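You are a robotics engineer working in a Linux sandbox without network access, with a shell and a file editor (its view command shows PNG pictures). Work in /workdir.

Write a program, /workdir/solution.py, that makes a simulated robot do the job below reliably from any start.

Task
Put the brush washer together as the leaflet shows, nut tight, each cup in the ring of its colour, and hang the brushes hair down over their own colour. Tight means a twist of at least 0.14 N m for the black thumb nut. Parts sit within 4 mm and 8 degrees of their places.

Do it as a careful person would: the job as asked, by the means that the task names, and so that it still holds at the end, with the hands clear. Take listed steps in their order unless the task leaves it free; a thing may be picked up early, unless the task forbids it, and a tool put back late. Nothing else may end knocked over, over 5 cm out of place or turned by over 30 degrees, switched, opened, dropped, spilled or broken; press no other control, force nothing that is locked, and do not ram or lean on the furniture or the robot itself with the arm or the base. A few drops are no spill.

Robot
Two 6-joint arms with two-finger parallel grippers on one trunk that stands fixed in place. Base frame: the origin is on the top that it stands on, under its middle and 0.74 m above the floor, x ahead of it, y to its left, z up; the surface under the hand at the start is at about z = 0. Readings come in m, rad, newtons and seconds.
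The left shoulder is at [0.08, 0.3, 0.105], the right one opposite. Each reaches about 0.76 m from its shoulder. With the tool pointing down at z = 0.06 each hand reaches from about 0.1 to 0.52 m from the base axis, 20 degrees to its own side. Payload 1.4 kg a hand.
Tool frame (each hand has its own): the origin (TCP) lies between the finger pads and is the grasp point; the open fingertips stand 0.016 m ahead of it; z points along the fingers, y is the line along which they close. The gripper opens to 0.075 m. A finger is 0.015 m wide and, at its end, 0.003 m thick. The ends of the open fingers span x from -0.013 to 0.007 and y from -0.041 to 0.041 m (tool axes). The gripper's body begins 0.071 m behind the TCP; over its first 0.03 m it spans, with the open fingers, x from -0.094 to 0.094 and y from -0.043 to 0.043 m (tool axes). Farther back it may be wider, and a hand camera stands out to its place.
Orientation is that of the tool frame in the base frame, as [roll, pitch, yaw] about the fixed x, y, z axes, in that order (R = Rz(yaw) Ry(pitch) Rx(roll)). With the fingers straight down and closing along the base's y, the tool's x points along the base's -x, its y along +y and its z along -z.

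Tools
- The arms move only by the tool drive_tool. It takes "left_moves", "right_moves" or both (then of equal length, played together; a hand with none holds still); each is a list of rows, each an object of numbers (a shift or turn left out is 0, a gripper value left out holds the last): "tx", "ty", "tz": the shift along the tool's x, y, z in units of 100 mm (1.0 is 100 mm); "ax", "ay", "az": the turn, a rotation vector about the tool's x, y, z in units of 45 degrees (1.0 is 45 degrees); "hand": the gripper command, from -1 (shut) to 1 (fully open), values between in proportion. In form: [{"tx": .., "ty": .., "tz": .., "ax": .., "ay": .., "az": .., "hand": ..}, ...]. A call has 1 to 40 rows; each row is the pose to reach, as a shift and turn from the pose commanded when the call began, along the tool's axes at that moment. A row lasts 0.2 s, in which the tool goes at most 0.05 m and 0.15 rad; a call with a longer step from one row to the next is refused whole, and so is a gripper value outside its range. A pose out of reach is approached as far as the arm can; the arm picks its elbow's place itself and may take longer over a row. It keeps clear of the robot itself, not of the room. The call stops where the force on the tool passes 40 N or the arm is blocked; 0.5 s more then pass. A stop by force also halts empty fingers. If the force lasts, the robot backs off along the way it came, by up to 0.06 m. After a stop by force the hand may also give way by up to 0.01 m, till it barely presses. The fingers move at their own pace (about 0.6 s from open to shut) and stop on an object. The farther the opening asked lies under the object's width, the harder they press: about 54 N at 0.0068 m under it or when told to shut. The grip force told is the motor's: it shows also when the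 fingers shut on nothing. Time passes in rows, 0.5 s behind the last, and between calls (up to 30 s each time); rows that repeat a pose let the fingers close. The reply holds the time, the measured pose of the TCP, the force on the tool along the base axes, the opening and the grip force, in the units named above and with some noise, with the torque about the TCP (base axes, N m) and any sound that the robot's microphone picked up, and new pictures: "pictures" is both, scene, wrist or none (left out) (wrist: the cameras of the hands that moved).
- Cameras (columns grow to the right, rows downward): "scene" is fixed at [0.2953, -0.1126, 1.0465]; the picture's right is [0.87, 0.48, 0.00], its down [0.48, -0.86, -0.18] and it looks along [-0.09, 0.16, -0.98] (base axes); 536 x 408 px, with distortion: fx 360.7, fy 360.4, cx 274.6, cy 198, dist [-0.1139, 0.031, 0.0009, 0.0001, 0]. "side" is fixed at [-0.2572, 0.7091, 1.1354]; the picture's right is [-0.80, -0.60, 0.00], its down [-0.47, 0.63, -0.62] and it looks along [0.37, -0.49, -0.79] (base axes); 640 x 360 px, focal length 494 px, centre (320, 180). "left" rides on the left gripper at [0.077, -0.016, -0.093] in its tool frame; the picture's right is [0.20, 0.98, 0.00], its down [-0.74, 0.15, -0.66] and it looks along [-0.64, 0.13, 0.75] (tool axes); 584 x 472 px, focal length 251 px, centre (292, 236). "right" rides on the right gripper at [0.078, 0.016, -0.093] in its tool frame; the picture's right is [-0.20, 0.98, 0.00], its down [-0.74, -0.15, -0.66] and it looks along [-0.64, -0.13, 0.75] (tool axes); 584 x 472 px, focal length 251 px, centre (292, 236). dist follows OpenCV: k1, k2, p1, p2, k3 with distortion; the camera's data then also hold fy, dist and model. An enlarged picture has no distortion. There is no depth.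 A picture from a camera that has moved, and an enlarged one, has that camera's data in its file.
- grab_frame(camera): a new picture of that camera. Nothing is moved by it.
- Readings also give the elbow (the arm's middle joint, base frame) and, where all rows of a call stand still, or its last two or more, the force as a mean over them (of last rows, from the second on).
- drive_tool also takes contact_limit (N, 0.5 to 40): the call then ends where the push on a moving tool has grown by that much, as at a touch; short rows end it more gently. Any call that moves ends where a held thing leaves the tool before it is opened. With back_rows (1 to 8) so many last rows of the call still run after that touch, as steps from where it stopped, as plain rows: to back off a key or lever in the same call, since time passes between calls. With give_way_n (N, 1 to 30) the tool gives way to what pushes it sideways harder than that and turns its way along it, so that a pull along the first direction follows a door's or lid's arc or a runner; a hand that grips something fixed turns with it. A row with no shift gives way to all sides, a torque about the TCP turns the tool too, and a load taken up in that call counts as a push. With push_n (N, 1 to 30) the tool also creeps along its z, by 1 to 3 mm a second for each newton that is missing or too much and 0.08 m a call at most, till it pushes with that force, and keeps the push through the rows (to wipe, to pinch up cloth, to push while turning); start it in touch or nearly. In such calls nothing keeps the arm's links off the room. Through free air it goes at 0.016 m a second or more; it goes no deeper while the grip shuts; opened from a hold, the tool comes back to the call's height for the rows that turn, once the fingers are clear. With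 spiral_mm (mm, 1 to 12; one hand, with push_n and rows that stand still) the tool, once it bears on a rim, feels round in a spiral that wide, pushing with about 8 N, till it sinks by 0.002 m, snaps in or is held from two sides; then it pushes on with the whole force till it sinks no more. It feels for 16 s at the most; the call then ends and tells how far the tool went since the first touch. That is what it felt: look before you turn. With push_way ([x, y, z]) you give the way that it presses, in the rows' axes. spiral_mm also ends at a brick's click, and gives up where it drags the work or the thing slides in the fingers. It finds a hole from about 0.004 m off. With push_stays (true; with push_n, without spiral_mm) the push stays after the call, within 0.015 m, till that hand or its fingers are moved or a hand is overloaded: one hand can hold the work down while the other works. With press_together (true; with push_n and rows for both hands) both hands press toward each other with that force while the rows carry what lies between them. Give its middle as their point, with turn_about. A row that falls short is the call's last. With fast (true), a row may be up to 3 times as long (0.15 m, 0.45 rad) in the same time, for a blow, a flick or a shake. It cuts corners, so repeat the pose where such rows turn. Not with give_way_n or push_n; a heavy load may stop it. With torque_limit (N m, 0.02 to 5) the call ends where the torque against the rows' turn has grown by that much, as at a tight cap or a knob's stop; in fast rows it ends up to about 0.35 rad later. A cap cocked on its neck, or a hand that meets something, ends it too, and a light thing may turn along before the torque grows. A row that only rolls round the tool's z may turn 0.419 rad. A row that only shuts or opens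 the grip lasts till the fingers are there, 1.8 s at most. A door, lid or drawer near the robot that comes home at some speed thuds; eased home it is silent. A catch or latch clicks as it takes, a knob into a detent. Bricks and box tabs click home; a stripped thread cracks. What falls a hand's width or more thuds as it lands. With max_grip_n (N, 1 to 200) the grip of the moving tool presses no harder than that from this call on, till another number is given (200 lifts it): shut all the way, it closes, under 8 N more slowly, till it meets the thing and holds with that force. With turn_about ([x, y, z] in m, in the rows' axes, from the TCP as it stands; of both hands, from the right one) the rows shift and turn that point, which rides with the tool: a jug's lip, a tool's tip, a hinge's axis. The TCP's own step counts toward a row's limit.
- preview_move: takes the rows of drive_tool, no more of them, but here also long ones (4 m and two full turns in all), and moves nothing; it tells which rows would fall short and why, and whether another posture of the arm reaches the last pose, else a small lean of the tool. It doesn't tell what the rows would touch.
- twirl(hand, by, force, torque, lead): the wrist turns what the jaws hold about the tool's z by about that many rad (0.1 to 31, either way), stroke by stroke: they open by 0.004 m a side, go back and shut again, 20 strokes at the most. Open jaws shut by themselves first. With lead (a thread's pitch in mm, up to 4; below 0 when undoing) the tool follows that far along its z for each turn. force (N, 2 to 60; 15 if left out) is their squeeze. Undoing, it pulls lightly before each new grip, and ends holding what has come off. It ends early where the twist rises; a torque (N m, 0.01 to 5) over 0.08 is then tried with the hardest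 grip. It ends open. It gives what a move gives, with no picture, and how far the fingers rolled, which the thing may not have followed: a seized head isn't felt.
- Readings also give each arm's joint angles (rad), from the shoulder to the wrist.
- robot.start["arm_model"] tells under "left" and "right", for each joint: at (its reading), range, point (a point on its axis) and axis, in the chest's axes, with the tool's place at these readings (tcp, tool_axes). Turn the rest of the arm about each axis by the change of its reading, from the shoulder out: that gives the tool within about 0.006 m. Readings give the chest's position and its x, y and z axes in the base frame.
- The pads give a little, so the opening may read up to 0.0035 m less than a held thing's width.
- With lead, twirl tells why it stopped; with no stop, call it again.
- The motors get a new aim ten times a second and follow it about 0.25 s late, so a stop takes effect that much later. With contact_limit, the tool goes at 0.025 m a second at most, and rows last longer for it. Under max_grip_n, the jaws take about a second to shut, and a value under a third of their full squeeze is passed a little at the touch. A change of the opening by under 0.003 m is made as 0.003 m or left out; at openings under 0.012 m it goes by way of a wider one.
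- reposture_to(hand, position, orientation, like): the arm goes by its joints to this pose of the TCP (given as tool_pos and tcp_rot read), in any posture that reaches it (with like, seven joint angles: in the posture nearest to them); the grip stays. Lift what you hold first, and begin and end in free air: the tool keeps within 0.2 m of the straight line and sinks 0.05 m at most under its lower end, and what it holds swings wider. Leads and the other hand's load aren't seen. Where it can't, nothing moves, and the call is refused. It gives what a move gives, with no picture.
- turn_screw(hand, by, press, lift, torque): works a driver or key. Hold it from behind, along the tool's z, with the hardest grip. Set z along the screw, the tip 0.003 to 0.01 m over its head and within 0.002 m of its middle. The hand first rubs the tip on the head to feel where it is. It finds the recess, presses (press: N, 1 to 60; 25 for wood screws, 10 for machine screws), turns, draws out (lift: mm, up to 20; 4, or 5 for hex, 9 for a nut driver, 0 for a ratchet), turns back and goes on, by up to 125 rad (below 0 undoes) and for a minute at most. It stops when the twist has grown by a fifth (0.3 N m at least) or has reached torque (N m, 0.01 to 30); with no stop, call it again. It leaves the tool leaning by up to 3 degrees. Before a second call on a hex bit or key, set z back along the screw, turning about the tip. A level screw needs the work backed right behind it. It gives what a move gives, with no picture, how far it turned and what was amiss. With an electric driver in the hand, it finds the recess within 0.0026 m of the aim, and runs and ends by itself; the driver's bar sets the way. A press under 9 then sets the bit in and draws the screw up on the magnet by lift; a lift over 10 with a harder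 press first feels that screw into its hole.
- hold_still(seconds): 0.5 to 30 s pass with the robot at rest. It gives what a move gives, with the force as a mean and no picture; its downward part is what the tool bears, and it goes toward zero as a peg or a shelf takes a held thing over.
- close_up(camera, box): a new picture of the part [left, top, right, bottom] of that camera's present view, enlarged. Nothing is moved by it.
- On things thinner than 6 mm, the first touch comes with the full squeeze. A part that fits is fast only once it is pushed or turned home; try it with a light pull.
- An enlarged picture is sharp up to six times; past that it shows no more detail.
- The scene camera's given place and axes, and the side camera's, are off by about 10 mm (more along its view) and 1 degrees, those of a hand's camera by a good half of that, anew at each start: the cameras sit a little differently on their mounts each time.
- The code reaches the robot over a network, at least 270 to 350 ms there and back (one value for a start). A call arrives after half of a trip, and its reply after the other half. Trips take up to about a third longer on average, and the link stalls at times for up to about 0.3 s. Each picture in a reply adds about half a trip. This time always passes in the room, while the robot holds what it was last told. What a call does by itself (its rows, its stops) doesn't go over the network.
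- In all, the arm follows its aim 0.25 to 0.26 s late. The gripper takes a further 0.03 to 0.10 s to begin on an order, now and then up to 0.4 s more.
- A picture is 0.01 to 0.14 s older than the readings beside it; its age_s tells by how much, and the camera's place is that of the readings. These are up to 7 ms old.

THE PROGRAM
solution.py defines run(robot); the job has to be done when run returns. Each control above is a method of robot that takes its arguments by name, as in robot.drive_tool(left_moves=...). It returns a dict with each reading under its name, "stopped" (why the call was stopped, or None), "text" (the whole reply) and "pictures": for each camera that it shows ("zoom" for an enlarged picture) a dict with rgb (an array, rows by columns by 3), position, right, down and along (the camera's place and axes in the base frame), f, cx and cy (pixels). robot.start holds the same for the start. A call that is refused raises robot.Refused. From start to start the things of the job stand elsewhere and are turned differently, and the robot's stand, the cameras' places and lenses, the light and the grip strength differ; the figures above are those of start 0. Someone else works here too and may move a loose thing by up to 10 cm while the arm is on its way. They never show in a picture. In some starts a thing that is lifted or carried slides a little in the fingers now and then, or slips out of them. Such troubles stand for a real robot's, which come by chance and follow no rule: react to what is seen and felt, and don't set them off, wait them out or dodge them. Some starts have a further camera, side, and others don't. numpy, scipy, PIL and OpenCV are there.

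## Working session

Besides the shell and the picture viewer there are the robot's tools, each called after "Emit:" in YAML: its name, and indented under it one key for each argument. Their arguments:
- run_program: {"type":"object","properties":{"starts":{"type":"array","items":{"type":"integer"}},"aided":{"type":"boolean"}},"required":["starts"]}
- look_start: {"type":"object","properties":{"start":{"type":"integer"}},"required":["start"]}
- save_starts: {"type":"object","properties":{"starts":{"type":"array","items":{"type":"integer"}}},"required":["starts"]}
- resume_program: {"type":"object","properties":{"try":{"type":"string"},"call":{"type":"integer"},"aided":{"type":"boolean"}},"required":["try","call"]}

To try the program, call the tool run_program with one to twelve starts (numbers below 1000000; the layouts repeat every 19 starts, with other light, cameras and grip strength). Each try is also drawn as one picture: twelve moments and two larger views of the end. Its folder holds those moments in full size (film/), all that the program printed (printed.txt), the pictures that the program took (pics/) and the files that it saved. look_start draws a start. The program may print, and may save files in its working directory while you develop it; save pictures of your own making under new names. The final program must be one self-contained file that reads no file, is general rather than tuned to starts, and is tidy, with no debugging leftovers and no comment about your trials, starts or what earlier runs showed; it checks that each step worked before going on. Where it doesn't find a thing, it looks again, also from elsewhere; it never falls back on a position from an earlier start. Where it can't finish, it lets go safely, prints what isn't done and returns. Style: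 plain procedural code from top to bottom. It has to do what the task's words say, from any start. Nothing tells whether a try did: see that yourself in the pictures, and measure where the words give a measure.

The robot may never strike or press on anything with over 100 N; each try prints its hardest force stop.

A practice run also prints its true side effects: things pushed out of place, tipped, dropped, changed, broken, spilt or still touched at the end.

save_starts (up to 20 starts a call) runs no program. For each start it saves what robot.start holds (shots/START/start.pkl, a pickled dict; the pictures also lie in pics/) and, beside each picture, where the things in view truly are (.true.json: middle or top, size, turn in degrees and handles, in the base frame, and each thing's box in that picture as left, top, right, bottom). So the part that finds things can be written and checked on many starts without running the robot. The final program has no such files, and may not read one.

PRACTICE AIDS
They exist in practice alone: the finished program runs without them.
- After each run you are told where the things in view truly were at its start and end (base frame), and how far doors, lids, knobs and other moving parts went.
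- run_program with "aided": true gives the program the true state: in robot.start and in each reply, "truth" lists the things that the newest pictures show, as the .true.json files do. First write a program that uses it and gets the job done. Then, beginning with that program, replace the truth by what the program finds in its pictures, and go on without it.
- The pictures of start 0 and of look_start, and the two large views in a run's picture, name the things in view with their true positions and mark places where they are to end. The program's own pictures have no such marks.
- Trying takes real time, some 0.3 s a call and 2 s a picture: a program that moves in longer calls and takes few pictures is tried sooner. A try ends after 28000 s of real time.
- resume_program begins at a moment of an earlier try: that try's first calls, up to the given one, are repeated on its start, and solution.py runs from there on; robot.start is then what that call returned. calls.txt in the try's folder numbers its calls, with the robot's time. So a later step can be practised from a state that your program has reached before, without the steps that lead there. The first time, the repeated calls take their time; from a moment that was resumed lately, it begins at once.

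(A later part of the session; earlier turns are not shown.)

Emit:
run_program:
  starts: [1,2,3,5,7,12]
  aided: true

```text
start 1: the program ran to its end; ended at 98 s after 69 calls; force stops 0; side effects: none; picture: runs/008_start1/film.png
truly, at the start (base frame, m): brush washer base middle [0.29, 0.099, 0.018], turned -94.0 degrees; blue rinsing cup middle [0.316, -0.062, 0.023], turned -96.0 degrees; rinsing grid middle [0.104, -0.088, 0.027], turned -24.0 degrees; blue ringed brush middle [0.309, 0.304, 0.022], turned -99.0 degrees; blue ringed brush middle [0.323, 0.396, 0.022], turned -99.0 degrees; red rinsing cup middle [0.393, -0.068, 0.023], turned -90.0 degrees; rinsing grid middle [0.232, -0.087, 0.027], turned 57.0 degrees; red ringed brush middle [0.299, 0.243, 0.022], turned -99.0 degrees; red ringed brush middle [0.318, 0.366, 0.022], turned -99.0 degrees; yellow rinsing cup middle [0.102, 0.072, 0.023], turned -96.0 degrees; rinsing grid middle [0.4, -0.187, 0.027], turned -147.0 degrees; yellow ringed brush middle [0.304, 0.274, 0.022], turned -99.0 degrees; yellow ringed brush middle [0.313, 0.335, 0.022], turned -99.0 degrees; hexagonal post middle [0.427, 0.115, 0.008], turned 91.0 degrees; three-armed hanger middle [0.503, 0.334, 0.01], turned 95.0 degrees; black thumb nut middle [0.444, 0.009, 0.008], turned -129.0 degrees
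truly, at the end (base frame, m): brush washer base middle [0.29, 0.099, 0.018], turned -94.0 degrees; blue rinsing cup middle [0.316, -0.062, 0.023], turned -96.0 degrees; rinsing grid middle [0.104, -0.088, 0.027], turned -24.0 degrees; blue ringed brush middle [0.309, 0.304, 0.022], turned -99.0 degrees; blue ringed brush middle [0.323, 0.396, 0.022], turned -99.0 degrees; red rinsing cup middle [0.393, -0.068, 0.023], turned -90.0 degrees; rinsing grid middle [0.232, -0.087, 0.027], turned 57.0 degrees; red ringed brush middle [0.299, 0.243, 0.022], turned -99.0 degrees; red ringed brush middle [0.318, 0.366, 0.022], turned -99.0 degrees; yellow rinsing cup middle [0.102, 0.072, 0.023], turned -96.0 degrees; rinsing grid middle [0.4, -0.187, 0.027], turned -147.0 degrees; yellow ringed brush middle [0.304, 0.274, 0.022], turned -99.0 degrees; yellow ringed brush middle [0.313, 0.335, 0.022], turned -99.0 degrees; hexagonal post middle [0.427, 0.115, 0.008], turned 91.0 degrees; three-armed hanger middle [0.503, 0.334, 0.01], turned 95.0 degrees; black thumb nut middle [0.444, 0.009, 0.008], turned -129.0 degrees
1.  0.  0.] None
16.8 left cmd [0.3058 0.1465 0.111 ] err mm [ 2.2 -0.1  2.1] q err mrad [  0.  -5.  -6.  -5.   5. -10.] dq [-1.  1.  1. -1. -1.  1.] None
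21.9 left cmd [0.268  0.1171 0.1202] err mm [-0.1  0.1 -0.8] q err mrad [ 5.  3. -1.  2. -6. -7.] dq [-1. -1.  1. -1.  1.  1.] None
25.8 left cmd [0.2972 0.1414 0.1151] err mm [-0.4  0.4  0.1] q err mrad [-3. -3.  1.  4.  6. 12.] dq [ 1.  1. -1.  1. -1. -1.] None
29.1 left cmd [0.2732 0.135  0.13  ] err mm [ 0.8  0.3 -0.2] q err mrad [ 8.  3. -3.  3. -9.  7.] dq [-1. -1.  1. -1.  1. -1.] None
34.0 left cmd [0.2809 0.1078 0.1124] err mm [-2.   0.7  1.7] q err mrad [ -4. -11.   6.   1.   1.   4.] dq [ 1.  1. -1.  1. -1. -1.] None
39.3 left cmd [0.2973 0.0971 0.1237] err mm [-0.9  0.8 -0.6] q err mrad [ 1. -8.  9. -7. -3. -6.] dq [-1.  1. -1.  1.  1.  1.] None
42.9 left cmd [0.308  0.165  0.1314] err mm [-0.9  0.3  0.4] q err mrad [-5.  1. -4.  5.  8. -9.] dq [ 1. -1.  1. -1. -1.  1.] None
46.0 left cmd [0.3115 0.2061 0.1412] err mm [-1.4  0.3 -3.1] q err mrad [-4.  0.  9. -4.  7. -5.] dq [ 1. -1. -1.  1. -1.  1.] None
50.3 left cmd [0.2408 0.1116 0.1594] err mm [-0.8  2.8 -1.8] q err mrad [ 5. -7. 10.  1. -8. 10.] dq [-1.  1. -1. -1.  1. -1.] None
54.9 left cmd [0.3174 0.1663 0.1057] err mm [-1.3  1.   0.9] q err mrad [ -6. -10.   6.  -1.  12.  -5.] dq [ 1.  1. -1.  1. -1.  1.] None
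sync left 58.4 [-1.1 -0.9 -5.1] None
60.0 right cmd [ 0.36 -0.3   0.2 ] err mm [-0.7 -0.1  0.2] q err mrad [-2.  1. -1.  6.  2.  2.] dq [0. 0. 0. 0. 0. 0.] None
63.4 right cmd [ 0.36 -0.3   0.2 ] err mm [-0.6 -0.4  0.3] q err mrad [-2.  1. -3.  6.  4.  0.] dq [ 0. -1.  1. -1.  0.  0.] None
67.2 right cmd [ 0.36 -0.3   0.2 ] err mm [-0.6 -0.1  0.4] q err mrad [-2. -0. -3.  6.  2.  0.] dq [ 0. -1.  1. -1.  0.  0.] None
72.4 right cmd [ 0.3067 -0.0465  0.1411] err mm [ 0.7 -0.7  3.1] q err mrad [ -0. -12.   2.  -7. -11.  10.] dq [ 1.  1.  1. -1.  1. -1.] None
75.9 right cmd [0.3167 0.0473 0.1074] err mm [-1.5 -2.4  1.4] q err mrad [ -3. -32.  46. -30.   4.  -1.] dq [ 1.  1. -1.  1. -1.  1.] None
80.9 right cmd [0.2819 0.066  0.1409] err mm [ 0.8 -0.9 -7.1] q err mrad [ -5.  14.   6.  -1.  10. -11.] dq [ 1. -1. -1.  1. -1.  1.] None
85.8 right cmd [0.302  0.0075 0.1443] err mm [ 1.   1.1 -3. ] q err mrad [  4.  11. -12.   8. -14.  -1.] dq [-1. -1.  1. -1.  1.  1.] None
94.0 right cmd [0.2884 0.039  0.1352] err mm [-1.  -0.2 -4.3] q err mrad [1. 7. 2. 0. 2. 8.] dq [ 1.  1. -1.  1. -1. -1.] None
sync right 97.5 [ 2.   0.5 -3.6] None

start 2: the program ran to its end; ended at 107 s after 69 calls; force stops 0; side effects: none; picture: runs/008_start2/film.png
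truly, at the start (base frame, m): brush washer base middle [0.331, 0.112, 0.018], turned -91.0 degrees; blue rinsing cup middle [0.09, 0.039, 0.023], turned -96.0 degrees; rinsing grid middle [0.208, -0.177, 0.027], turned 0.0 degrees; blue ringed brush middle [0.215, 0.317, 0.022], turned -89.0 degrees; blue ringed brush middle [0.214, 0.41, 0.022], turned -89.0 degrees; red rinsing cup middle [0.391, -0.074, 0.023], turned -22.0 degrees; rinsing grid middle [0.283, -0.078, 0.027], turned -179.0 degrees; red ringed brush middle [0.216, 0.255, 0.022], turned -89.0 degrees; red ringed brush middle [0.214, 0.379, 0.022], turned -89.0 degrees; yellow rinsing cup middle [0.195, -0.034, 0.023], turned -111.0 degrees; rinsing grid middle [0.475, -0.129, 0.027], turned 77.0 degrees; yellow ringed brush middle [0.216, 0.286, 0.022], turned -89.0 degrees; yellow ringed brush middle [0.215, 0.348, 0.022], turned -89.0 degrees; hexagonal post middle [0.482, 0.143, 0.008], turned 99.0 degrees; three-armed hanger middle [0.522, 0.389, 0.01], turned 167.0 degrees; black thumb nut middle [0.326, -0.145, 0.008], turned -120.0 degrees
truly, at the end (base frame, m): brush washer base middle [0.331, 0.112, 0.018], turned -91.0 degrees; blue rinsing cup middle [0.09, 0.039, 0.023], turned -96.0 degrees; rinsing grid middle [0.208, -0.177, 0.027], turned 0.0 degrees; blue ringed brush middle [0.215, 0.317, 0.022], turned -89.0 degrees; blue ringed brush middle [0.214, 0.41, 0.022], turned -89.0 degrees; red rinsing cup middle [0.391, -0.074, 0.023], turned -22.0 degrees; rinsing grid middle [0.283, -0.078, 0.027], turned -179.0 degrees; red ringed brush middle [0.216, 0.255, 0.022], turned -89.0 degrees; red ringed brush middle [0.214, 0.379, 0.022], turned -89.0 degrees; yellow rinsing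 cup middle [0.195, -0.034, 0.023], turned -111.0 degrees; rinsing grid middle [0.475, -0.129, 0.027], turned 77.0 degrees; yellow ringed brush middle [0.216, 0.286, 0.022], turned -89.0 degrees; yellow ringed brush middle [0.215, 0.348, 0.022], turned -89.0 degrees; hexagonal post middle [0.482, 0.143, 0.008], turned 99.0 degrees; three-armed hanger middle [0.522, 0.389, 0.01], turned 167.0 degrees; black thumb nut middle [0.326, -0.145, 0.008], turned -120.0 degrees
.  1. -1.  0.  0.] None
18.4 left cmd [0.2893 0.1114 0.1315] err mm [ 0.7 -0.6 -0.6] q err mrad [ 5.  6. -7.  1. -7.  1.] dq [-1. -1.  1. -1.  1.  1.] None
23.4 left cmd [0.3468 0.1595 0.111 ] err mm [-1.2  0.5  0.1] q err mrad [-6. -9. 10. -4. 11.  4.] dq [ 1.  1. -1.  1. -1. -1.] None
28.6 left cmd [0.309  0.1301 0.1202] err mm [ 0.1 -0.5 -0.5] q err mrad [  4.  10. -10.   7.  -8.  -8.] dq [-1. -1.  1. -1.  1.  1.] None
32.6 left cmd [0.3382 0.1544 0.1151] err mm [-1.3  0.3 -0. ] q err mrad [-5. -5.  5.  1.  8.  4.] dq [ 1.  1. -1.  1. -1. -1.] None
38.6 left cmd [0.2707 0.097  0.1382] err mm [-1.4  1.4  0. ] q err mrad [  2. -11.  13.  -6.  -4.   3.] dq [-1.  1. -1.  1.  1. -1.] None
45.5 left cmd [0.3371 0.1954 0.1852] err mm [ 0.6  0.3 -1.6] q err mrad [-4.  4. -3. -2. 12.  4.] dq [ 1. -1.  1.  1. -1. -1.] None
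52.5 left cmd [0.3219 0.1208 0.1124] err mm [-1.9  2.2  1.3] q err mrad [  5. -12.   8.   1.  -6.   0.] dq [-1.  1. -1. -1.  1.  1.] None
57.8 left cmd [0.3383 0.1101 0.1237] err mm [-1.5  0.9  0. ] q err mrad [ 0. -8.  9. -2. -2. -9.] dq [-1.  1. -1.  1.  1.  1.] None
61.5 left cmd [0.349  0.178  0.1314] err mm [ 0.7 -0.3 -0.2] q err mrad [-4.  8. -8.  5.  6. -7.] dq [ 1. -1.  1. -1. -1.  1.] None
64.7 left cmd [0.3525 0.2191 0.1412] err mm [-1.4  1.  -4.4] q err mrad [-2.  8.  7.  1.  8. -5.] dq [ 1.  1. -1.  1. -1.  1.] None
sync left 68.5 [-1.5 -1.9 -5.5] None
70.0 right cmd [ 0.36 -0.3   0.2 ] err mm [0.  0.5 0.1] q err mrad [ 0. -2.  2. -1.  4.  3.] dq [0. 0. 0. 0. 0. 0.] None
73.2 right cmd [ 0.36 -0.3   0.2 ] err mm [0.  0.7 0.1] q err mrad [ 0. -2.  2. -1.  2.  3.] dq [ 0. -1.  1. -1.  0.  0.] None
77.2 right cmd [ 0.36 -0.3   0.2 ] err mm [0.  0.6 0.1] q err mrad [ 0. -2.  2. -1.  2.  3.] dq [ 0. -1.  1. -1.  0.  0.] None
84.4 right cmd [0.2522 0.1033 0.1283] err mm [ 0.4 -0.9  1.4] q err mrad [ -3. -10.   6.  -4.   7.  -1.] dq [ 1.  1. -1. -1. -1. -1.] None
90.9 right cmd [0.2744 0.0162 0.1335] err mm [ 0.7  0.1 -2. ] q err mrad [ -0.  15. -12.  12.  -2.  -8.] dq [-1. -1.  1. -1.  1.  1.] None
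95.3 right cmd [0.3072 0.0112 0.1018] err mm [-1.  -0.5 -2.8] q err mrad [ 4.  6. -1.  4. -9.  4.] dq [-1. -1.  1. -1.  1. -1.] None
99.1 right cmd [ 0.3477 -0.0335  0.1411] err mm [-1.2 -1.7  0.3] q err mrad [ 1. -8. 10. -1. -7. -4.] dq [-1.  1. -1.  1.  1.  1.] None
103.0 right cmd [ 0.2489 -0.0197  0.1418] err mm [0.7 1.1 0.1] q err mrad [ -4.   9. -11.   8.   7.  -3.] dq [ 1. -1.  1. -1. -1.  1.] None
sync right 106.8 [-0.3 -0.4  0.1] None

start 3: the program ran to its end; ended at 95 s after 69 calls; force stops 0; side effects: none; picture: runs/008_start3/film.png
truly, at the start (base frame, m): brush washer base middle [0.325, 0.2, 0.018], turned -90.0 degrees; blue rinsing cup middle [0.335, 0.007, 0.023], turned -45.0 degrees; rinsing grid middle [0.196, -0.101, 0.027], turned 55.0 degrees; blue ringed brush middle [0.292, 0.417, 0.022], turned -104.0 degrees; blue ringed brush middle [0.314, 0.507, 0.022], turned -104.0 degrees; red rinsing cup middle [0.082, 0.076, 0.023], turned -160.0 degrees; rinsing grid middle [0.34, -0.088, 0.027], turned -90.0 degrees; red ringed brush middle [0.277, 0.357, 0.022], turned -104.0 degrees; red ringed brush middle [0.307, 0.477, 0.022], turned -104.0 degrees; yellow rinsing cup middle [0.171, 0.151, 0.023], turned -113.0 degrees; rinsing grid middle [0.429, 0.031, 0.027], turned 51.0 degrees; yellow ringed brush middle [0.285, 0.387, 0.022], turned -104.0 degrees; yellow ringed brush middle [0.3, 0.447, 0.022], turned -104.0 degrees; hexagonal post middle [0.453, 0.267, 0.008], turned 87.0 degrees; three-armed hanger middle [0.535, 0.46, 0.01], turned 9.0 degrees; black thumb nut middle [0.447, -0.098, 0.008], turned -37.0 degrees
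truly, at the end (base frame, m): brush washer base middle [0.325, 0.2, 0.018], turned -90.0 degrees; blue rinsing cup middle [0.335, 0.007, 0.023], turned -45.0 degrees; rinsing grid middle [0.196, -0.101, 0.027], turned 55.0 degrees; blue ringed brush middle [0.292, 0.417, 0.022], turned -104.0 degrees; blue ringed brush middle [0.314, 0.507, 0.022], turned -104.0 degrees; red rinsing cup middle [0.082, 0.076, 0.023], turned -160.0 degrees; rinsing grid middle [0.34, -0.088, 0.027], turned -90.0 degrees; red ringed brush middle [0.277, 0.357, 0.022], turned -104.0 degrees; red ringed brush middle [0.307, 0.477, 0.022], turned -104.0 degrees; yellow rinsing cup middle [0.171, 0.151, 0.023], turned -113.0 degrees; rinsing grid middle [0.429, 0.031, 0.027], turned 51.0 degrees; yellow ringed brush middle [0.285, 0.387, 0.022], turned -104.0 degrees; yellow ringed brush middle [0.3, 0.447, 0.022], turned -104.0 degrees; hexagonal post middle [0.453, 0.267, 0.008], turned 87.0 degrees; three-armed hanger middle [0.535, 0.46, 0.01], turned 9.0 degrees; black thumb nut middle [0.447, -0.098, 0.008], turned -37.0 degrees
 dq [ 0. -1.  1. -1.  0.  0.] None
15.9 left cmd [0.269  0.1465 0.1106] err mm [ 0.5 -1.1 -0.6] q err mrad [ 3.  2. -2. -4. -7. 10.] dq [-1. -1.  1. -1.  1. -1.] None
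19.9 left cmd [0.3152 0.1827 0.1108] err mm [-2.6  0.1 -1.3] q err mrad [-7. -4.  5.  4.  8.  1.] dq [ 1.  1. -1. -1. -1. -1.] None
23.9 left cmd [0.3422 0.2212 0.1387] err mm [-1.   0.2 -0.9] q err mrad [-6. -8.  6. -4. 13. -4.] dq [ 1.  1. -1.  1. -1. -1.] None
27.8 left cmd [0.3112 0.2572 0.1595] err mm [ 0.9  0.  -1.6] q err mrad [-5.  6. -5.  0.  9. -8.] dq [ 1. -1.  1. -1. -1.  1.] None
31.4 left cmd [0.3248 0.2463 0.1106] err mm [ 0.2 -0.2  2.6] q err mrad [ 4. -2. -5.  5. -9. 10.] dq [-1.  1.  1. -1.  1. -1.] None
35.7 left cmd [0.3322 0.2485 0.1127] err mm [-1.   0.6  1.5] q err mrad [ 8. -8.  8. -1. -8. -3.] dq [-1.  1. -1.  1.  1.  1.] None
39.9 left cmd [0.321  0.265  0.1615] err mm [ 0.9  0.5 -1.9] q err mrad [-6.  4. -4. -8. 13.  2.] dq [ 1. -1.  1.  1. -1. -1.] None
43.9 left cmd [0.305  0.2421 0.1721] err mm [ 1.2  0.3 -1.9] q err mrad [ 5. 13.  0.  3. -8. -5.] dq [-1. -1. -1. -1.  1.  1.] None
47.2 left cmd [0.308  0.2126 0.1079] err mm [0.6 0.8 1.6] q err mrad [  7.   8. -11.  11.  -8.   9.] dq [-1. -1.  1. -1.  1. -1.] None
50.6 left cmd [0.2734 0.1638 0.1633] err mm [-2.2  1.4 -2.7] q err mrad [ 6. -7. 17. -7. -8. 10.] dq [-1. -1. -1.  1.  1. -1.] None
sync left 54.1 [-1.6  0.8  0. ] None
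55.6 right cmd [ 0.36 -0.3   0.2 ] err mm [-0.3  0.5  1. ] q err mrad [ 0. -0. -3.  2.  2.  2.] dq [0. 0. 0. 0. 0. 0.] None
58.8 right cmd [ 0.36 -0.3   0.2 ] err mm [-0.2  0.6  1. ] q err mrad [ 0. -0. -1.  2.  2.  2.] dq [ 0. -1.  1. -1.  0.  0.] None
62.5 right cmd [ 0.36 -0.3   0.2 ] err mm [-0.2  0.4  0.9] q err mrad [ 0. -0. -1.  1.  4.  2.] dq [ 0. -1.  1. -1.  0.  0.] None
68.9 right cmd [0.3847 0.1013 0.1028] err mm [ 3.2 -2.2  4.2] q err mrad [ -4.  -3. -13.   8.  -7.  -1.] dq [ 1.  1. -1.  1.  1. -1.] None
76.5 right cmd [0.3105 0.1749 0.1468] err mm [ 1.1 -0.9 -4.6] q err mrad [-5.  5. 10. -6.  8. -6.] dq [ 1. -1.  1. -1. -1.  1.] None
79.9 right cmd [0.2926 0.1698 0.1141] err mm [ 2.   1.2 -3.3] q err mrad [-2. 12. -8.  0.  3.  2.] dq [ 1. -1.  1. -1. -1. -1.] None
87.1 right cmd [0.3058 0.0731 0.1693] err mm [ 2.6  1.6 -3.7] q err mrad [ -1.  15.  -7.  -4. -10.  10.] dq [ 1. -1.  1.  1.  1. -1.] None
90.9 right cmd [0.2735 0.1186 0.1524] err mm [-0.2 -0.9  3.1] q err mrad [ -4. -11.   5.  -1.   8.  -4.] dq [ 1.  1. -1.  1. -1.  1.] None
sync right 94.7 [ 4.2 -1.3  0.2] None

start 5: the program ran to its end; ended at 106 s after 69 calls; force stops 0; side effects: none; picture: runs/008_start5/film.png
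truly, at the start (base frame, m): brush washer base middle [0.279, 0.049, 0.018], turned -96.0 degrees; blue rinsing cup middle [0.197, -0.138, 0.023], turned -21.0 degrees; rinsing grid middle [0.133, 0.013, 0.027], turned -16.0 degrees; blue ringed brush middle [0.22, 0.253, 0.022], turned -96.0 degrees; blue ringed brush middle [0.229, 0.346, 0.022], turned -96.0 degrees; red rinsing cup middle [0.373, -0.11, 0.023], turned 16.0 degrees; rinsing grid middle [0.289, -0.116, 0.027], turned 122.0 degrees; red ringed brush middle [0.214, 0.191, 0.022], turned -96.0 degrees; red ringed brush middle [0.226, 0.315, 0.022], turned -96.0 degrees; yellow rinsing cup middle [0.126, 0.11, 0.023], turned 113.0 degrees; rinsing grid middle [0.423, -0.205, 0.027], turned 41.0 degrees; yellow ringed brush middle [0.217, 0.222, 0.022], turned -96.0 degrees; yellow ringed brush middle [0.223, 0.284, 0.022], turned -96.0 degrees; hexagonal post middle [0.43, 0.1, 0.008], turned 101.0 degrees; three-armed hanger middle [0.471, 0.343, 0.01], turned 63.0 degrees; black thumb nut middle [0.515, 0.214, 0.008], turned -105.0 degrees
truly, at the end (base frame, m): brush washer base middle [0.279, 0.049, 0.018], turned -96.0 degrees; blue rinsing cup middle [0.197, -0.138, 0.023], turned -21.0 degrees; rinsing grid middle [0.133, 0.013, 0.027], turned -16.0 degrees; blue ringed brush middle [0.22, 0.253, 0.022], turned -96.0 degrees; blue ringed brush middle [0.229, 0.346, 0.022], turned -96.0 degrees; red rinsing cup middle [0.373, -0.11, 0.023], turned 16.0 degrees; rinsing grid middle [0.289, -0.116, 0.027], turned 122.0 degrees; red ringed brush middle [0.214, 0.191, 0.022], turned -96.0 degrees; red ringed brush middle [0.226, 0.315, 0.022], turned -96.0 degrees; yellow rinsing cup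 middle [0.126, 0.11, 0.023], turned 113.0 degrees; rinsing grid middle [0.423, -0.205, 0.027], turned 41.0 degrees; yellow ringed brush middle [0.217, 0.222, 0.022], turned -96.0 degrees; yellow ringed brush middle [0.223, 0.284, 0.022], turned -96.0 degrees; hexagonal post middle [0.43, 0.1, 0.008], turned 101.0 degrees; three-armed hanger middle [0.471, 0.343, 0.01], turned 63.0 degrees; black thumb nut middle [0.515, 0.214, 0.008], turned -105.0 degrees
8 left cmd [0.2731 0.0511 0.1159] err mm [ 0.2 -0.9  3.1] q err mrad [ 5. -7. -5. -0. -9. -8.] dq [-1.  1.  1. -1.  1.  1.] None
24.0 left cmd [0.2948 0.0965 0.111 ] err mm [-0.4  0.5  0.5] q err mrad [-2. -2. -0.  2.  3. 10.] dq [ 1.  1. -1. -1. -1. -1.] None
28.0 left cmd [0.2862 0.0914 0.1151] err mm [-0.6 -1.  -0.7] q err mrad [ -2.   7.  -6.   1.  -3. -12.] dq [-1. -1.  1. -1.  1.  1.] None
33.6 left cmd [0.2842 0.1093 0.1484] err mm [-1.2  1.7  0. ] q err mrad [ -2. -11.  11.  -7.   5.   7.] dq [ 1.  1. -1.  1. -1. -1.] None
39.0 left cmd [0.2622 0.085  0.13  ] err mm [-0.4 -0.3 -0.3] q err mrad [ -0.   9. -11.  11.  -4.  -6.] dq [-1. -1.  1. -1.  1.  1.] None
43.7 left cmd [0.2699 0.0578 0.1124] err mm [-1.6  0.7  0.8] q err mrad [ -4. -12.  11.  -5.   5.   3.] dq [ 1.  1. -1.  1. -1. -1.] None
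50.0 left cmd [0.3215 0.1236 0.1453] err mm [1.  0.  1.3] q err mrad [-4. -8. -6. -6. 12.  0.] dq [ 1.  1.  1.  1. -1. -1.] None
56.0 left cmd [0.1901 0.0837 0.1414] err mm [-0.1 -0.8  0.7] q err mrad [  3.  11. -11.  10.  -7.  -8.] dq [-1. -1.  1. -1.  1.  1.] None
59.5 left cmd [0.2112 0.0625 0.1637] err mm [-1.7  1.6 -0.7] q err mrad [ -6. -13.  18.  -9.   5.  -5.] dq [ 1.  1. -1.  1. -1.  1.] None
64.7 left cmd [0.3064 0.1163 0.1057] err mm [-0.7 -0.3  3. ] q err mrad [ -8. -13.   2.  -3.  11. -14.] dq [ 1.  1.  1. -1. -1.  1.] None
sync left 68.1 [ 0.9 -0.6 -4.7] None
70.0 right cmd [ 0.36 -0.3   0.2 ] err mm [-0.9  0.7  0. ] q err mrad [ 0. -4.  4.  1.  4.  3.] dq [0. 0. 0. 0. 0. 0.] None
73.2 right cmd [ 0.36 -0.3   0.2 ] err mm [-0.9  0.6  0.1] q err mrad [ 0. -2.  2.  1.  5.  3.] dq [ 0. -1.  1. -1.  0.  0.] None
77.1 right cmd [ 0.36 -0.3   0.2 ] err mm [-0.8  0.5  0.1] q err mrad [-2. -2.  2.  1.  5.  3.] dq [ 0. -1.  1. -1.  0.  0.] None
82.3 right cmd [ 0.2957 -0.0965  0.1411] err mm [ 0.9 -2.5  2.2] q err mrad [-4. -5. -6.  8. -6.  4.] dq [ 1.  1.  1. -1.  1. -1.] None
85.8 right cmd [ 0.3057 -0.0027  0.1074] err mm [-0.8 -2.3  0.6] q err mrad [ -4. -16.  20.  -9.   5.  -7.] dq [ 1.  1. -1.  1. -1.  1.] None
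90.7 right cmd [0.2709 0.016  0.1409] err mm [ 0.7 -0.6 -6.5] q err mrad [-6. 13. 11. -6. 10. -9.] dq [ 1. -1. -1.  1. -1.  1.] None
95.8 right cmd [ 0.291  -0.0425  0.1443] err mm [-0.5 -0.2 -2.2] q err mrad [ 2.  4. -2.  3. -6. -3.] dq [-1. -1.  1. -1.  1.  1.] None
102.3 right cmd [ 0.274  -0.0205  0.1122] err mm [-0.6 -1.3  0.1] q err mrad [-2. -3.  3.  1.  1.  2.] dq [ 1. -1. -1. -1. -1. -1.] None
sync right 105.7 [ 0.9  0.5 -4.9] None

start 7: the program ran to its end; ended at 94 s after 69 calls; force stops 0; side effects: none; picture: runs/008_start7/film.png
truly, at the start (base frame, m): brush washer base middle [0.326, 0.193, 0.018], turned -87.0 degrees; blue rinsing cup middle [0.176, 0.102, 0.023], turned 146.0 degrees; rinsing grid middle [0.267, -0.066, 0.027], turned 8.0 degrees; blue ringed brush middle [0.212, 0.407, 0.022], turned -76.0 degrees; blue ringed brush middle [0.19, 0.497, 0.022], turned -76.0 degrees; red rinsing cup middle [0.355, 0.047, 0.023], turned 70.0 degrees; rinsing grid middle [0.369, -0.07, 0.027], turned 97.0 degrees; red ringed brush middle [0.227, 0.347, 0.022], turned -76.0 degrees; red ringed brush middle [0.198, 0.467, 0.022], turned -76.0 degrees; yellow rinsing cup middle [0.179, 0.0, 0.023], turned 94.0 degrees; rinsing grid middle [0.473, -0.061, 0.027], turned -87.0 degrees; yellow ringed brush middle [0.22, 0.377, 0.022], turned -76.0 degrees; yellow ringed brush middle [0.205, 0.437, 0.022], turned -76.0 degrees; hexagonal post middle [0.479, 0.222, 0.008], turned 112.0 degrees; three-armed hanger middle [0.6, 0.482, 0.01], turned -35.0 degrees; black thumb nut middle [0.467, 0.045, 0.008], turned -11.0 degrees
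truly, at the end (base frame, m): brush washer base middle [0.326, 0.193, 0.018], turned -87.0 degrees; blue rinsing cup middle [0.176, 0.102, 0.023], turned 146.0 degrees; rinsing grid middle [0.267, -0.066, 0.027], turned 8.0 degrees; blue ringed brush middle [0.212, 0.407, 0.022], turned -76.0 degrees; blue ringed brush middle [0.19, 0.497, 0.022], turned -76.0 degrees; red rinsing cup middle [0.355, 0.047, 0.023], turned 70.0 degrees; rinsing grid middle [0.369, -0.07, 0.027], turned 97.0 degrees; red ringed brush middle [0.227, 0.347, 0.022], turned -76.0 degrees; red ringed brush middle [0.198, 0.467, 0.022], turned -76.0 degrees; yellow rinsing cup middle [0.179, 0.0, 0.023], turned 94.0 degrees; rinsing grid middle [0.473, -0.061, 0.027], turned -87.0 degrees; yellow ringed brush middle [0.22, 0.377, 0.022], turned -76.0 degrees; yellow ringed brush middle [0.205, 0.437, 0.022], turned -76.0 degrees; hexagonal post middle [0.479, 0.222, 0.008], turned 112.0 degrees; three-armed hanger middle [0.6, 0.482, 0.01], turned -35.0 degrees; black thumb nut middle [0.467, 0.045, 0.008], turned -11.0 degrees
 [ 0. -1.  1. -1.  0.  0.] None
15.6 left cmd [0.27   0.1395 0.1106] err mm [ 2.2 -3.2  2. ] q err mrad [  2.   2. -11.  -8.  -7.   9.] dq [-1. -1.  1. -1.  1. -1.] None
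19.8 left cmd [0.3162 0.1757 0.1108] err mm [-3.7  2.2 -4. ] q err mrad [-4.  5.  9.  8. 10.  3.] dq [ 1.  1. -1. -1. -1. -1.] None
23.9 left cmd [0.3432 0.2142 0.1387] err mm [-1.2  0.4 -1.2] q err mrad [-2. -5.  8. -6.  6.  2.] dq [ 1.  1. -1.  1. -1. -1.] None
27.9 left cmd [0.3122 0.2502 0.1595] err mm [ 0.9  1.1 -1.9] q err mrad [-0.  8. -5.  0. 10.  0.] dq [ 1. -1.  1. -1. -1.  1.] None
32.1 left cmd [0.3516 0.2382 0.1208] err mm [-0.5  0.5  0.6] q err mrad [  9.  -6.  10.  -6. -10.  10.] dq [-1.  1. -1.  1.  1. -1.] None
35.7 left cmd [0.3258 0.2393 0.1106] err mm [ 0.   0.8 -1.7] q err mrad [-3.  5. -4.  2. 10. -6.] dq [ 1. -1.  1. -1. -1.  1.] None
40.1 left cmd [0.3332 0.2415 0.1127] err mm [-0.3  0.2  0.7] q err mrad [ 5. -9. 10. -6. -5. -7.] dq [-1.  1. -1.  1.  1.  1.] None
44.5 left cmd [0.322  0.258  0.1615] err mm [ 2.3  1.4 -1.8] q err mrad [-1. 11. -7. -7.  8.  5.] dq [ 1. -1.  1.  1. -1. -1.] None
48.5 left cmd [0.306  0.2351 0.1721] err mm [ 0.5  0.2 -2.6] q err mrad [ 5.  9.  6. -4. -7. -6.] dq [-1. -1. -1.  1.  1.  1.] None
53.1 left cmd [0.2394 0.1216 0.1434] err mm [ 0.3 -4.   0.7] q err mrad [ -0.   5.  -7.  -8. -11.  10.] dq [-1. -1.  1. -1.  1. -1.] None
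sync left 56.7 [-3.4  0.4 -1.8] None
58.3 right cmd [ 0.36 -0.3   0.2 ] err mm [-0.6  0.5  0.7] q err mrad [ 0. -2.  0.  2.  2.  0.] dq [0. 0. 0. 0. 0. 0.] None
61.5 right cmd [ 0.36 -0.3   0.2 ] err mm [-0.6  0.7  0.8] q err mrad [ 2. -2.  0.  2.  2.  2.] dq [ 0. -1.  1. -1.  0.  0.] None
65.5 right cmd [ 0.36 -0.3   0.2 ] err mm [-0.7  0.6  0.6] q err mrad [ 0. -2.  0.  2.  2.  0.] dq [ 0. -1.  1. -1.  0.  0.] None
71.2 right cmd [0.2711 0.1117 0.1571] err mm [-0.2 -1.4  3.5] q err mrad [-2. -6. -5.  8.  5.  4.] dq [ 1.  1. -1. -1. -1. -1.] None
75.3 right cmd [0.232  0.1208 0.1283] err mm [ 1.   0.2 -3.9] q err mrad [-4. 14. -9.  6.  9. -7.] dq [ 1. -1.  1. -1. -1.  1.] None
79.8 right cmd [0.2394 0.1808 0.1185] err mm [ 1.5 -1.1  3.4] q err mrad [-7. -6. -6.  4. 11. -8.] dq [ 1.  1. -1.  1. -1.  1.] None
85.6 right cmd [0.3082 0.0735 0.1439] err mm [ 0.3 -0.1 -5.3] q err mrad [ 1. 13. -2.  4. -4.  4.] dq [-1. -1.  1. -1.  1. -1.] None
90.0 right cmd [0.2301 0.1371 0.1022] err mm [ 0.6 -0.6  4.9] q err mrad [ -3. -14.   2.  -1.   3.  -4.] dq [ 1.  1.  1. -1. -1.  1.] None
sync right 93.9 [ 1.6 -0.2 -2.3] None

start 12: the program ran to its end; ended at 103 s after 69 calls; force stops 0; side effects: none; picture: runs/008_start12/film.png
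truly, at the start (base frame, m): brush washer base middle [0.325, 0.1, 0.018], turned -90.0 degrees; blue rinsing cup middle [0.376, -0.043, 0.023], turned -3.0 degrees; rinsing grid middle [0.289, -0.156, 0.027], turned -90.0 degrees; blue ringed brush middle [0.305, 0.286, 0.022], turned -95.0 degrees; blue ringed brush middle [0.313, 0.378, 0.022], turned -95.0 degrees; red rinsing cup middle [0.398, -0.124, 0.023], turned -163.0 degrees; rinsing grid middle [0.152, 0.055, 0.027], turned 79.0 degrees; red ringed brush middle [0.3, 0.224, 0.022], turned -95.0 degrees; red ringed brush middle [0.311, 0.348, 0.022], turned -95.0 degrees; yellow rinsing cup middle [0.092, -0.1, 0.023], turned -148.0 degrees; rinsing grid middle [0.489, -0.151, 0.027], turned -161.0 degrees; yellow ringed brush middle [0.303, 0.255, 0.022], turned -95.0 degrees; yellow ringed brush middle [0.308, 0.317, 0.022], turned -95.0 degrees; hexagonal post middle [0.489, 0.044, 0.008], turned 80.0 degrees; three-armed hanger middle [0.495, 0.359, 0.01], turned -86.0 degrees; black thumb nut middle [0.163, -0.022, 0.008], turned 125.0 degrees
truly, at the end (base frame, m): brush washer base middle [0.325, 0.1, 0.018], turned -90.0 degrees; blue rinsing cup middle [0.376, -0.043, 0.023], turned -3.0 degrees; rinsing grid middle [0.289, -0.156, 0.027], turned -90.0 degrees; blue ringed brush middle [0.305, 0.286, 0.022], turned -95.0 degrees; blue ringed brush middle [0.313, 0.378, 0.022], turned -95.0 degrees; red rinsing cup middle [0.398, -0.124, 0.023], turned -163.0 degrees; rinsing grid middle [0.152, 0.055, 0.027], turned 79.0 degrees; red ringed brush middle [0.3, 0.224, 0.022], turned -95.0 degrees; red ringed brush middle [0.311, 0.348, 0.022], turned -95.0 degrees; yellow rinsing cup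 middle [0.092, -0.1, 0.023], turned -148.0 degrees; rinsing grid middle [0.489, -0.151, 0.027], turned -161.0 degrees; yellow ringed brush middle [0.303, 0.255, 0.022], turned -95.0 degrees; yellow ringed brush middle [0.308, 0.317, 0.022], turned -95.0 degrees; hexagonal post middle [0.489, 0.044, 0.008], turned 80.0 degrees; three-armed hanger middle [0.495, 0.359, 0.01], turned -86.0 degrees; black thumb nut middle [0.163, -0.022, 0.008], turned 125.0 degrees
 -1.  0.  0.] None
15.2 left cmd [0.269  0.0465 0.1106] err mm [ 0.1 -2.5  5.7] q err mrad [ -1.  -6. -15.   8.  -5.   1.] dq [-1.  1.  1.  1.  1. -1.] None
19.6 left cmd [0.2925 0.1421 0.1734] err mm [ 1.6  0.2 -1.1] q err mrad [-3.  9. -7.  2.  9. -0.] dq [ 1. -1.  1. -1. -1.  1.] None
24.9 left cmd [0.2647 0.085  0.1382] err mm [0.2 1.8 0.5] q err mrad [ 9. -8.  8. -3. -8.  1.] dq [-1.  1. -1.  1.  1.  1.] None
31.6 left cmd [0.3311 0.1834 0.1852] err mm [-0.4  0.2 -2.4] q err mrad [-3.  9. -3.  3.  8. 10.] dq [ 1. -1.  1. -1. -1. -1.] None
38.6 left cmd [0.3159 0.1088 0.1124] err mm [-0.8  2.7  0.9] q err mrad [ 8. -7.  4.  4. -7.  1.] dq [-1.  1. -1. -1.  1.  1.] None
43.6 left cmd [0.3323 0.0981 0.1237] err mm [-1.4  0.8  0.8] q err mrad [ 1. -9.  9. -5. -2. -6.] dq [-1.  1. -1.  1.  1.  1.] None
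47.1 left cmd [0.343  0.166  0.1314] err mm [ 0.6 -1.2  0.8] q err mrad [ -9.   5. -12.   4.  11.  -9.] dq [ 1. -1.  1. -1. -1.  1.] None
50.2 left cmd [0.3465 0.2071 0.1412] err mm [-0.8 -0.5 -2.3] q err mrad [-6.  2.  4. -4.  7. -5.] dq [ 1. -1. -1.  1. -1.  1.] None
54.5 left cmd [0.2758 0.1126 0.1594] err mm [ 0.2 -0.7  0.6] q err mrad [  4.  10. -14.  10.  -8.  -1.] dq [-1. -1.  1. -1.  1. -1.] None
59.0 left cmd [0.3524 0.1673 0.1057] err mm [-1.3  0.5  0.6] q err mrad [ -3. -17.  18. -13.   7.  -9.] dq [ 1.  1. -1.  1. -1.  1.] None
sync left 62.4 [-1.2 -1.2 -5.1] None
64.0 right cmd [ 0.36 -0.3   0.2 ] err mm [-0.5  0.2  1.1] q err mrad [ 0. -0. -3.  4.  2.  3.] dq [0. 0. 0. 0. 0. 0.] None
67.1 right cmd [ 0.36 -0.3   0.2 ] err mm [-0.6  0.2  1. ] q err mrad [ 0. -0. -3.  4.  2.  3.] dq [ 0. -1.  1. -1.  0.  0.] None
70.8 right cmd [ 0.36 -0.3   0.2 ] err mm [-0.6  0.4  1. ] q err mrad [ 0. -0. -3.  4.  2.  3.] dq [ 0. -1.  1. -1.  0.  0.] None
75.9 right cmd [ 0.3417 -0.0455  0.1411] err mm [-2.5 -4.4 -0.1] q err mrad [ -5. -10.  10.   9.  -5.   5.] dq [ 1.  1. -1. -1.  1. -1.] None
79.6 right cmd [ 0.2429 -0.0317  0.1418] err mm [0.6 0.9 1.4] q err mrad [  0.  11. -17.  14.   2.  -4.] dq [ 1. -1.  1. -1. -1.  1.] None
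86.3 right cmd [0.337  0.0085 0.1443] err mm [-2.5 -0.2  1.2] q err mrad [ 3. -8. -0.  8. -6. -8.] dq [-1.  1. -1.  1.  1.  1.] None
94.4 right cmd [0.3234 0.04   0.1352] err mm [ 0.1 -0.7 -5. ] q err mrad [-4. 11. -1.  5.  7.  2.] dq [ 1. -1. -1.  1. -1. -1.] None
99.1 right cmd [0.32   0.0305 0.1122] err mm [-2.6 -2.1  0.9] q err mrad [ 4. -7.  4. 10. -8. -8.] dq [-1.  1. -1. -1.  1.  1.] None
sync right 102.5 [ 3.8  1.2 -0.1] None
```

```bash
cd /workdir; ls runs; grep -c CUT runs/008*/printed.txt
```

```text
002_start0
003_start0
004_start0
005_start0
006_start0
007_start1
007_start12
007_start2
007_start3
007_start5
007_start7
008_start1
008_start12
008_start2
008_start3
008_start5
008_start7
runs/008_start1/printed.txt:0
runs/008_start12/printed.txt:0
runs/008_start2/printed.txt:0
runs/008_start3/printed.txt:0
runs/008_start5/printed.txt:0
runs/008_start7/printed.txt:0
```

```bash
cd /workdir && ls -la . dev runs
```

```text
.:
total 44
drwxr-xr-x  8 agent agent 4096 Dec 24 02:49 .
drwxr-xr-x 22 root  root  4096 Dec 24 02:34 ..
drwxr-xr-x  2 agent agent 4096 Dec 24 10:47 dev
drwxr-xr-x  2 agent agent 4096 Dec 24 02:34 pics
drwxr-xr-x 19 agent agent 4096 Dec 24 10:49 runs
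drwxr-xr-x 21 agent agent 4096 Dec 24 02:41 shots
-rw-r--r--  1 agent agent 7177 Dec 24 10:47 solution.py
drwxr-xr-x  3 agent agent 4096 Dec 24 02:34 start0
drwxr-xr-x  2 agent agent 4096 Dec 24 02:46 view

dev:
total 72
drwxr-xr-x 2 agent agent  4096 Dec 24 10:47 .
drwxr-xr-x 8 agent agent  4096 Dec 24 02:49 ..
-rw-r--r-- 1 agent agent  5363 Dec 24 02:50 base0.py
-rw-r--r-- 1 agent agent   168 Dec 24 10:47 dog.py
-rw-r--r-- 1 agent agent  1748 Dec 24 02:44 e1.py
-rw-r--r-- 1 agent agent  2574 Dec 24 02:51 e2.py
-rw-r--r-- 1 agent agent  1585 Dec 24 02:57 e3.py
-rw-r--r-- 1 agent agent  1636 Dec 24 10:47 e4.py
-rw-r--r-- 1 agent agent   803 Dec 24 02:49 g1.py
-rw-r--r-- 1 agent agent  1316 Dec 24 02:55 g2.py
-rw-r--r-- 1 agent agent  1665 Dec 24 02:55 g3.py
-rw-r--r-- 1 agent agent 10370 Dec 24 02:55 geo.py
-rw-r--r-- 1 agent agent  1802 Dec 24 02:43 kin.py
-rw-r--r-- 1 agent agent   405 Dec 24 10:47 mock.py
-rw-r--r-- 1 agent agent   861 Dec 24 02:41 mont.py

runs:
total 76
drwxr-xr-x 19 agent agent 4096 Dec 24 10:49 .
drwxr-xr-x  8 agent agent 4096 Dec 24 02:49 ..
drwxr-xr-x  4 agent agent 4096 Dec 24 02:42 002_start0
drwxr-xr-x  4 agent agent 4096 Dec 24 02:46 003_start0
drwxr-xr-x  4 agent agent 4096 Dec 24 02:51 004_start0
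drwxr-xr-x  4 agent agent 4096 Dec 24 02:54 005_start0
drwxr-xr-x  4 agent agent 4096 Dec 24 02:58 006_start0
drwxr-xr-x  4 agent agent 4096 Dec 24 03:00 007_start1
drwxr-xr-x  4 agent agent 4096 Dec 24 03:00 007_start12
drwxr-xr-x  4 agent agent 4096 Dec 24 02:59 007_start2
drwxr-xr-x  4 agent agent 4096 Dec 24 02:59 007_start3
drwxr-xr-x  4 agent agent 4096 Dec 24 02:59 007_start5
drwxr-xr-x  4 agent agent 4096 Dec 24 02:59 007_start7
drwxr-xr-x  4 agent agent 4096 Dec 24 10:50 008_start1
drwxr-xr-x  4 agent agent 4096 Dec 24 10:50 008_start12
drwxr-xr-x  4 agent agent 4096 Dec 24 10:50 008_start2
drwxr-xr-x  4 agent agent 4096 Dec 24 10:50 008_start3
drwxr-xr-x  4 agent agent 4096 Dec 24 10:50 008_start5
drwxr-xr-x  4 agent agent 4096 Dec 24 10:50 008_start7
```

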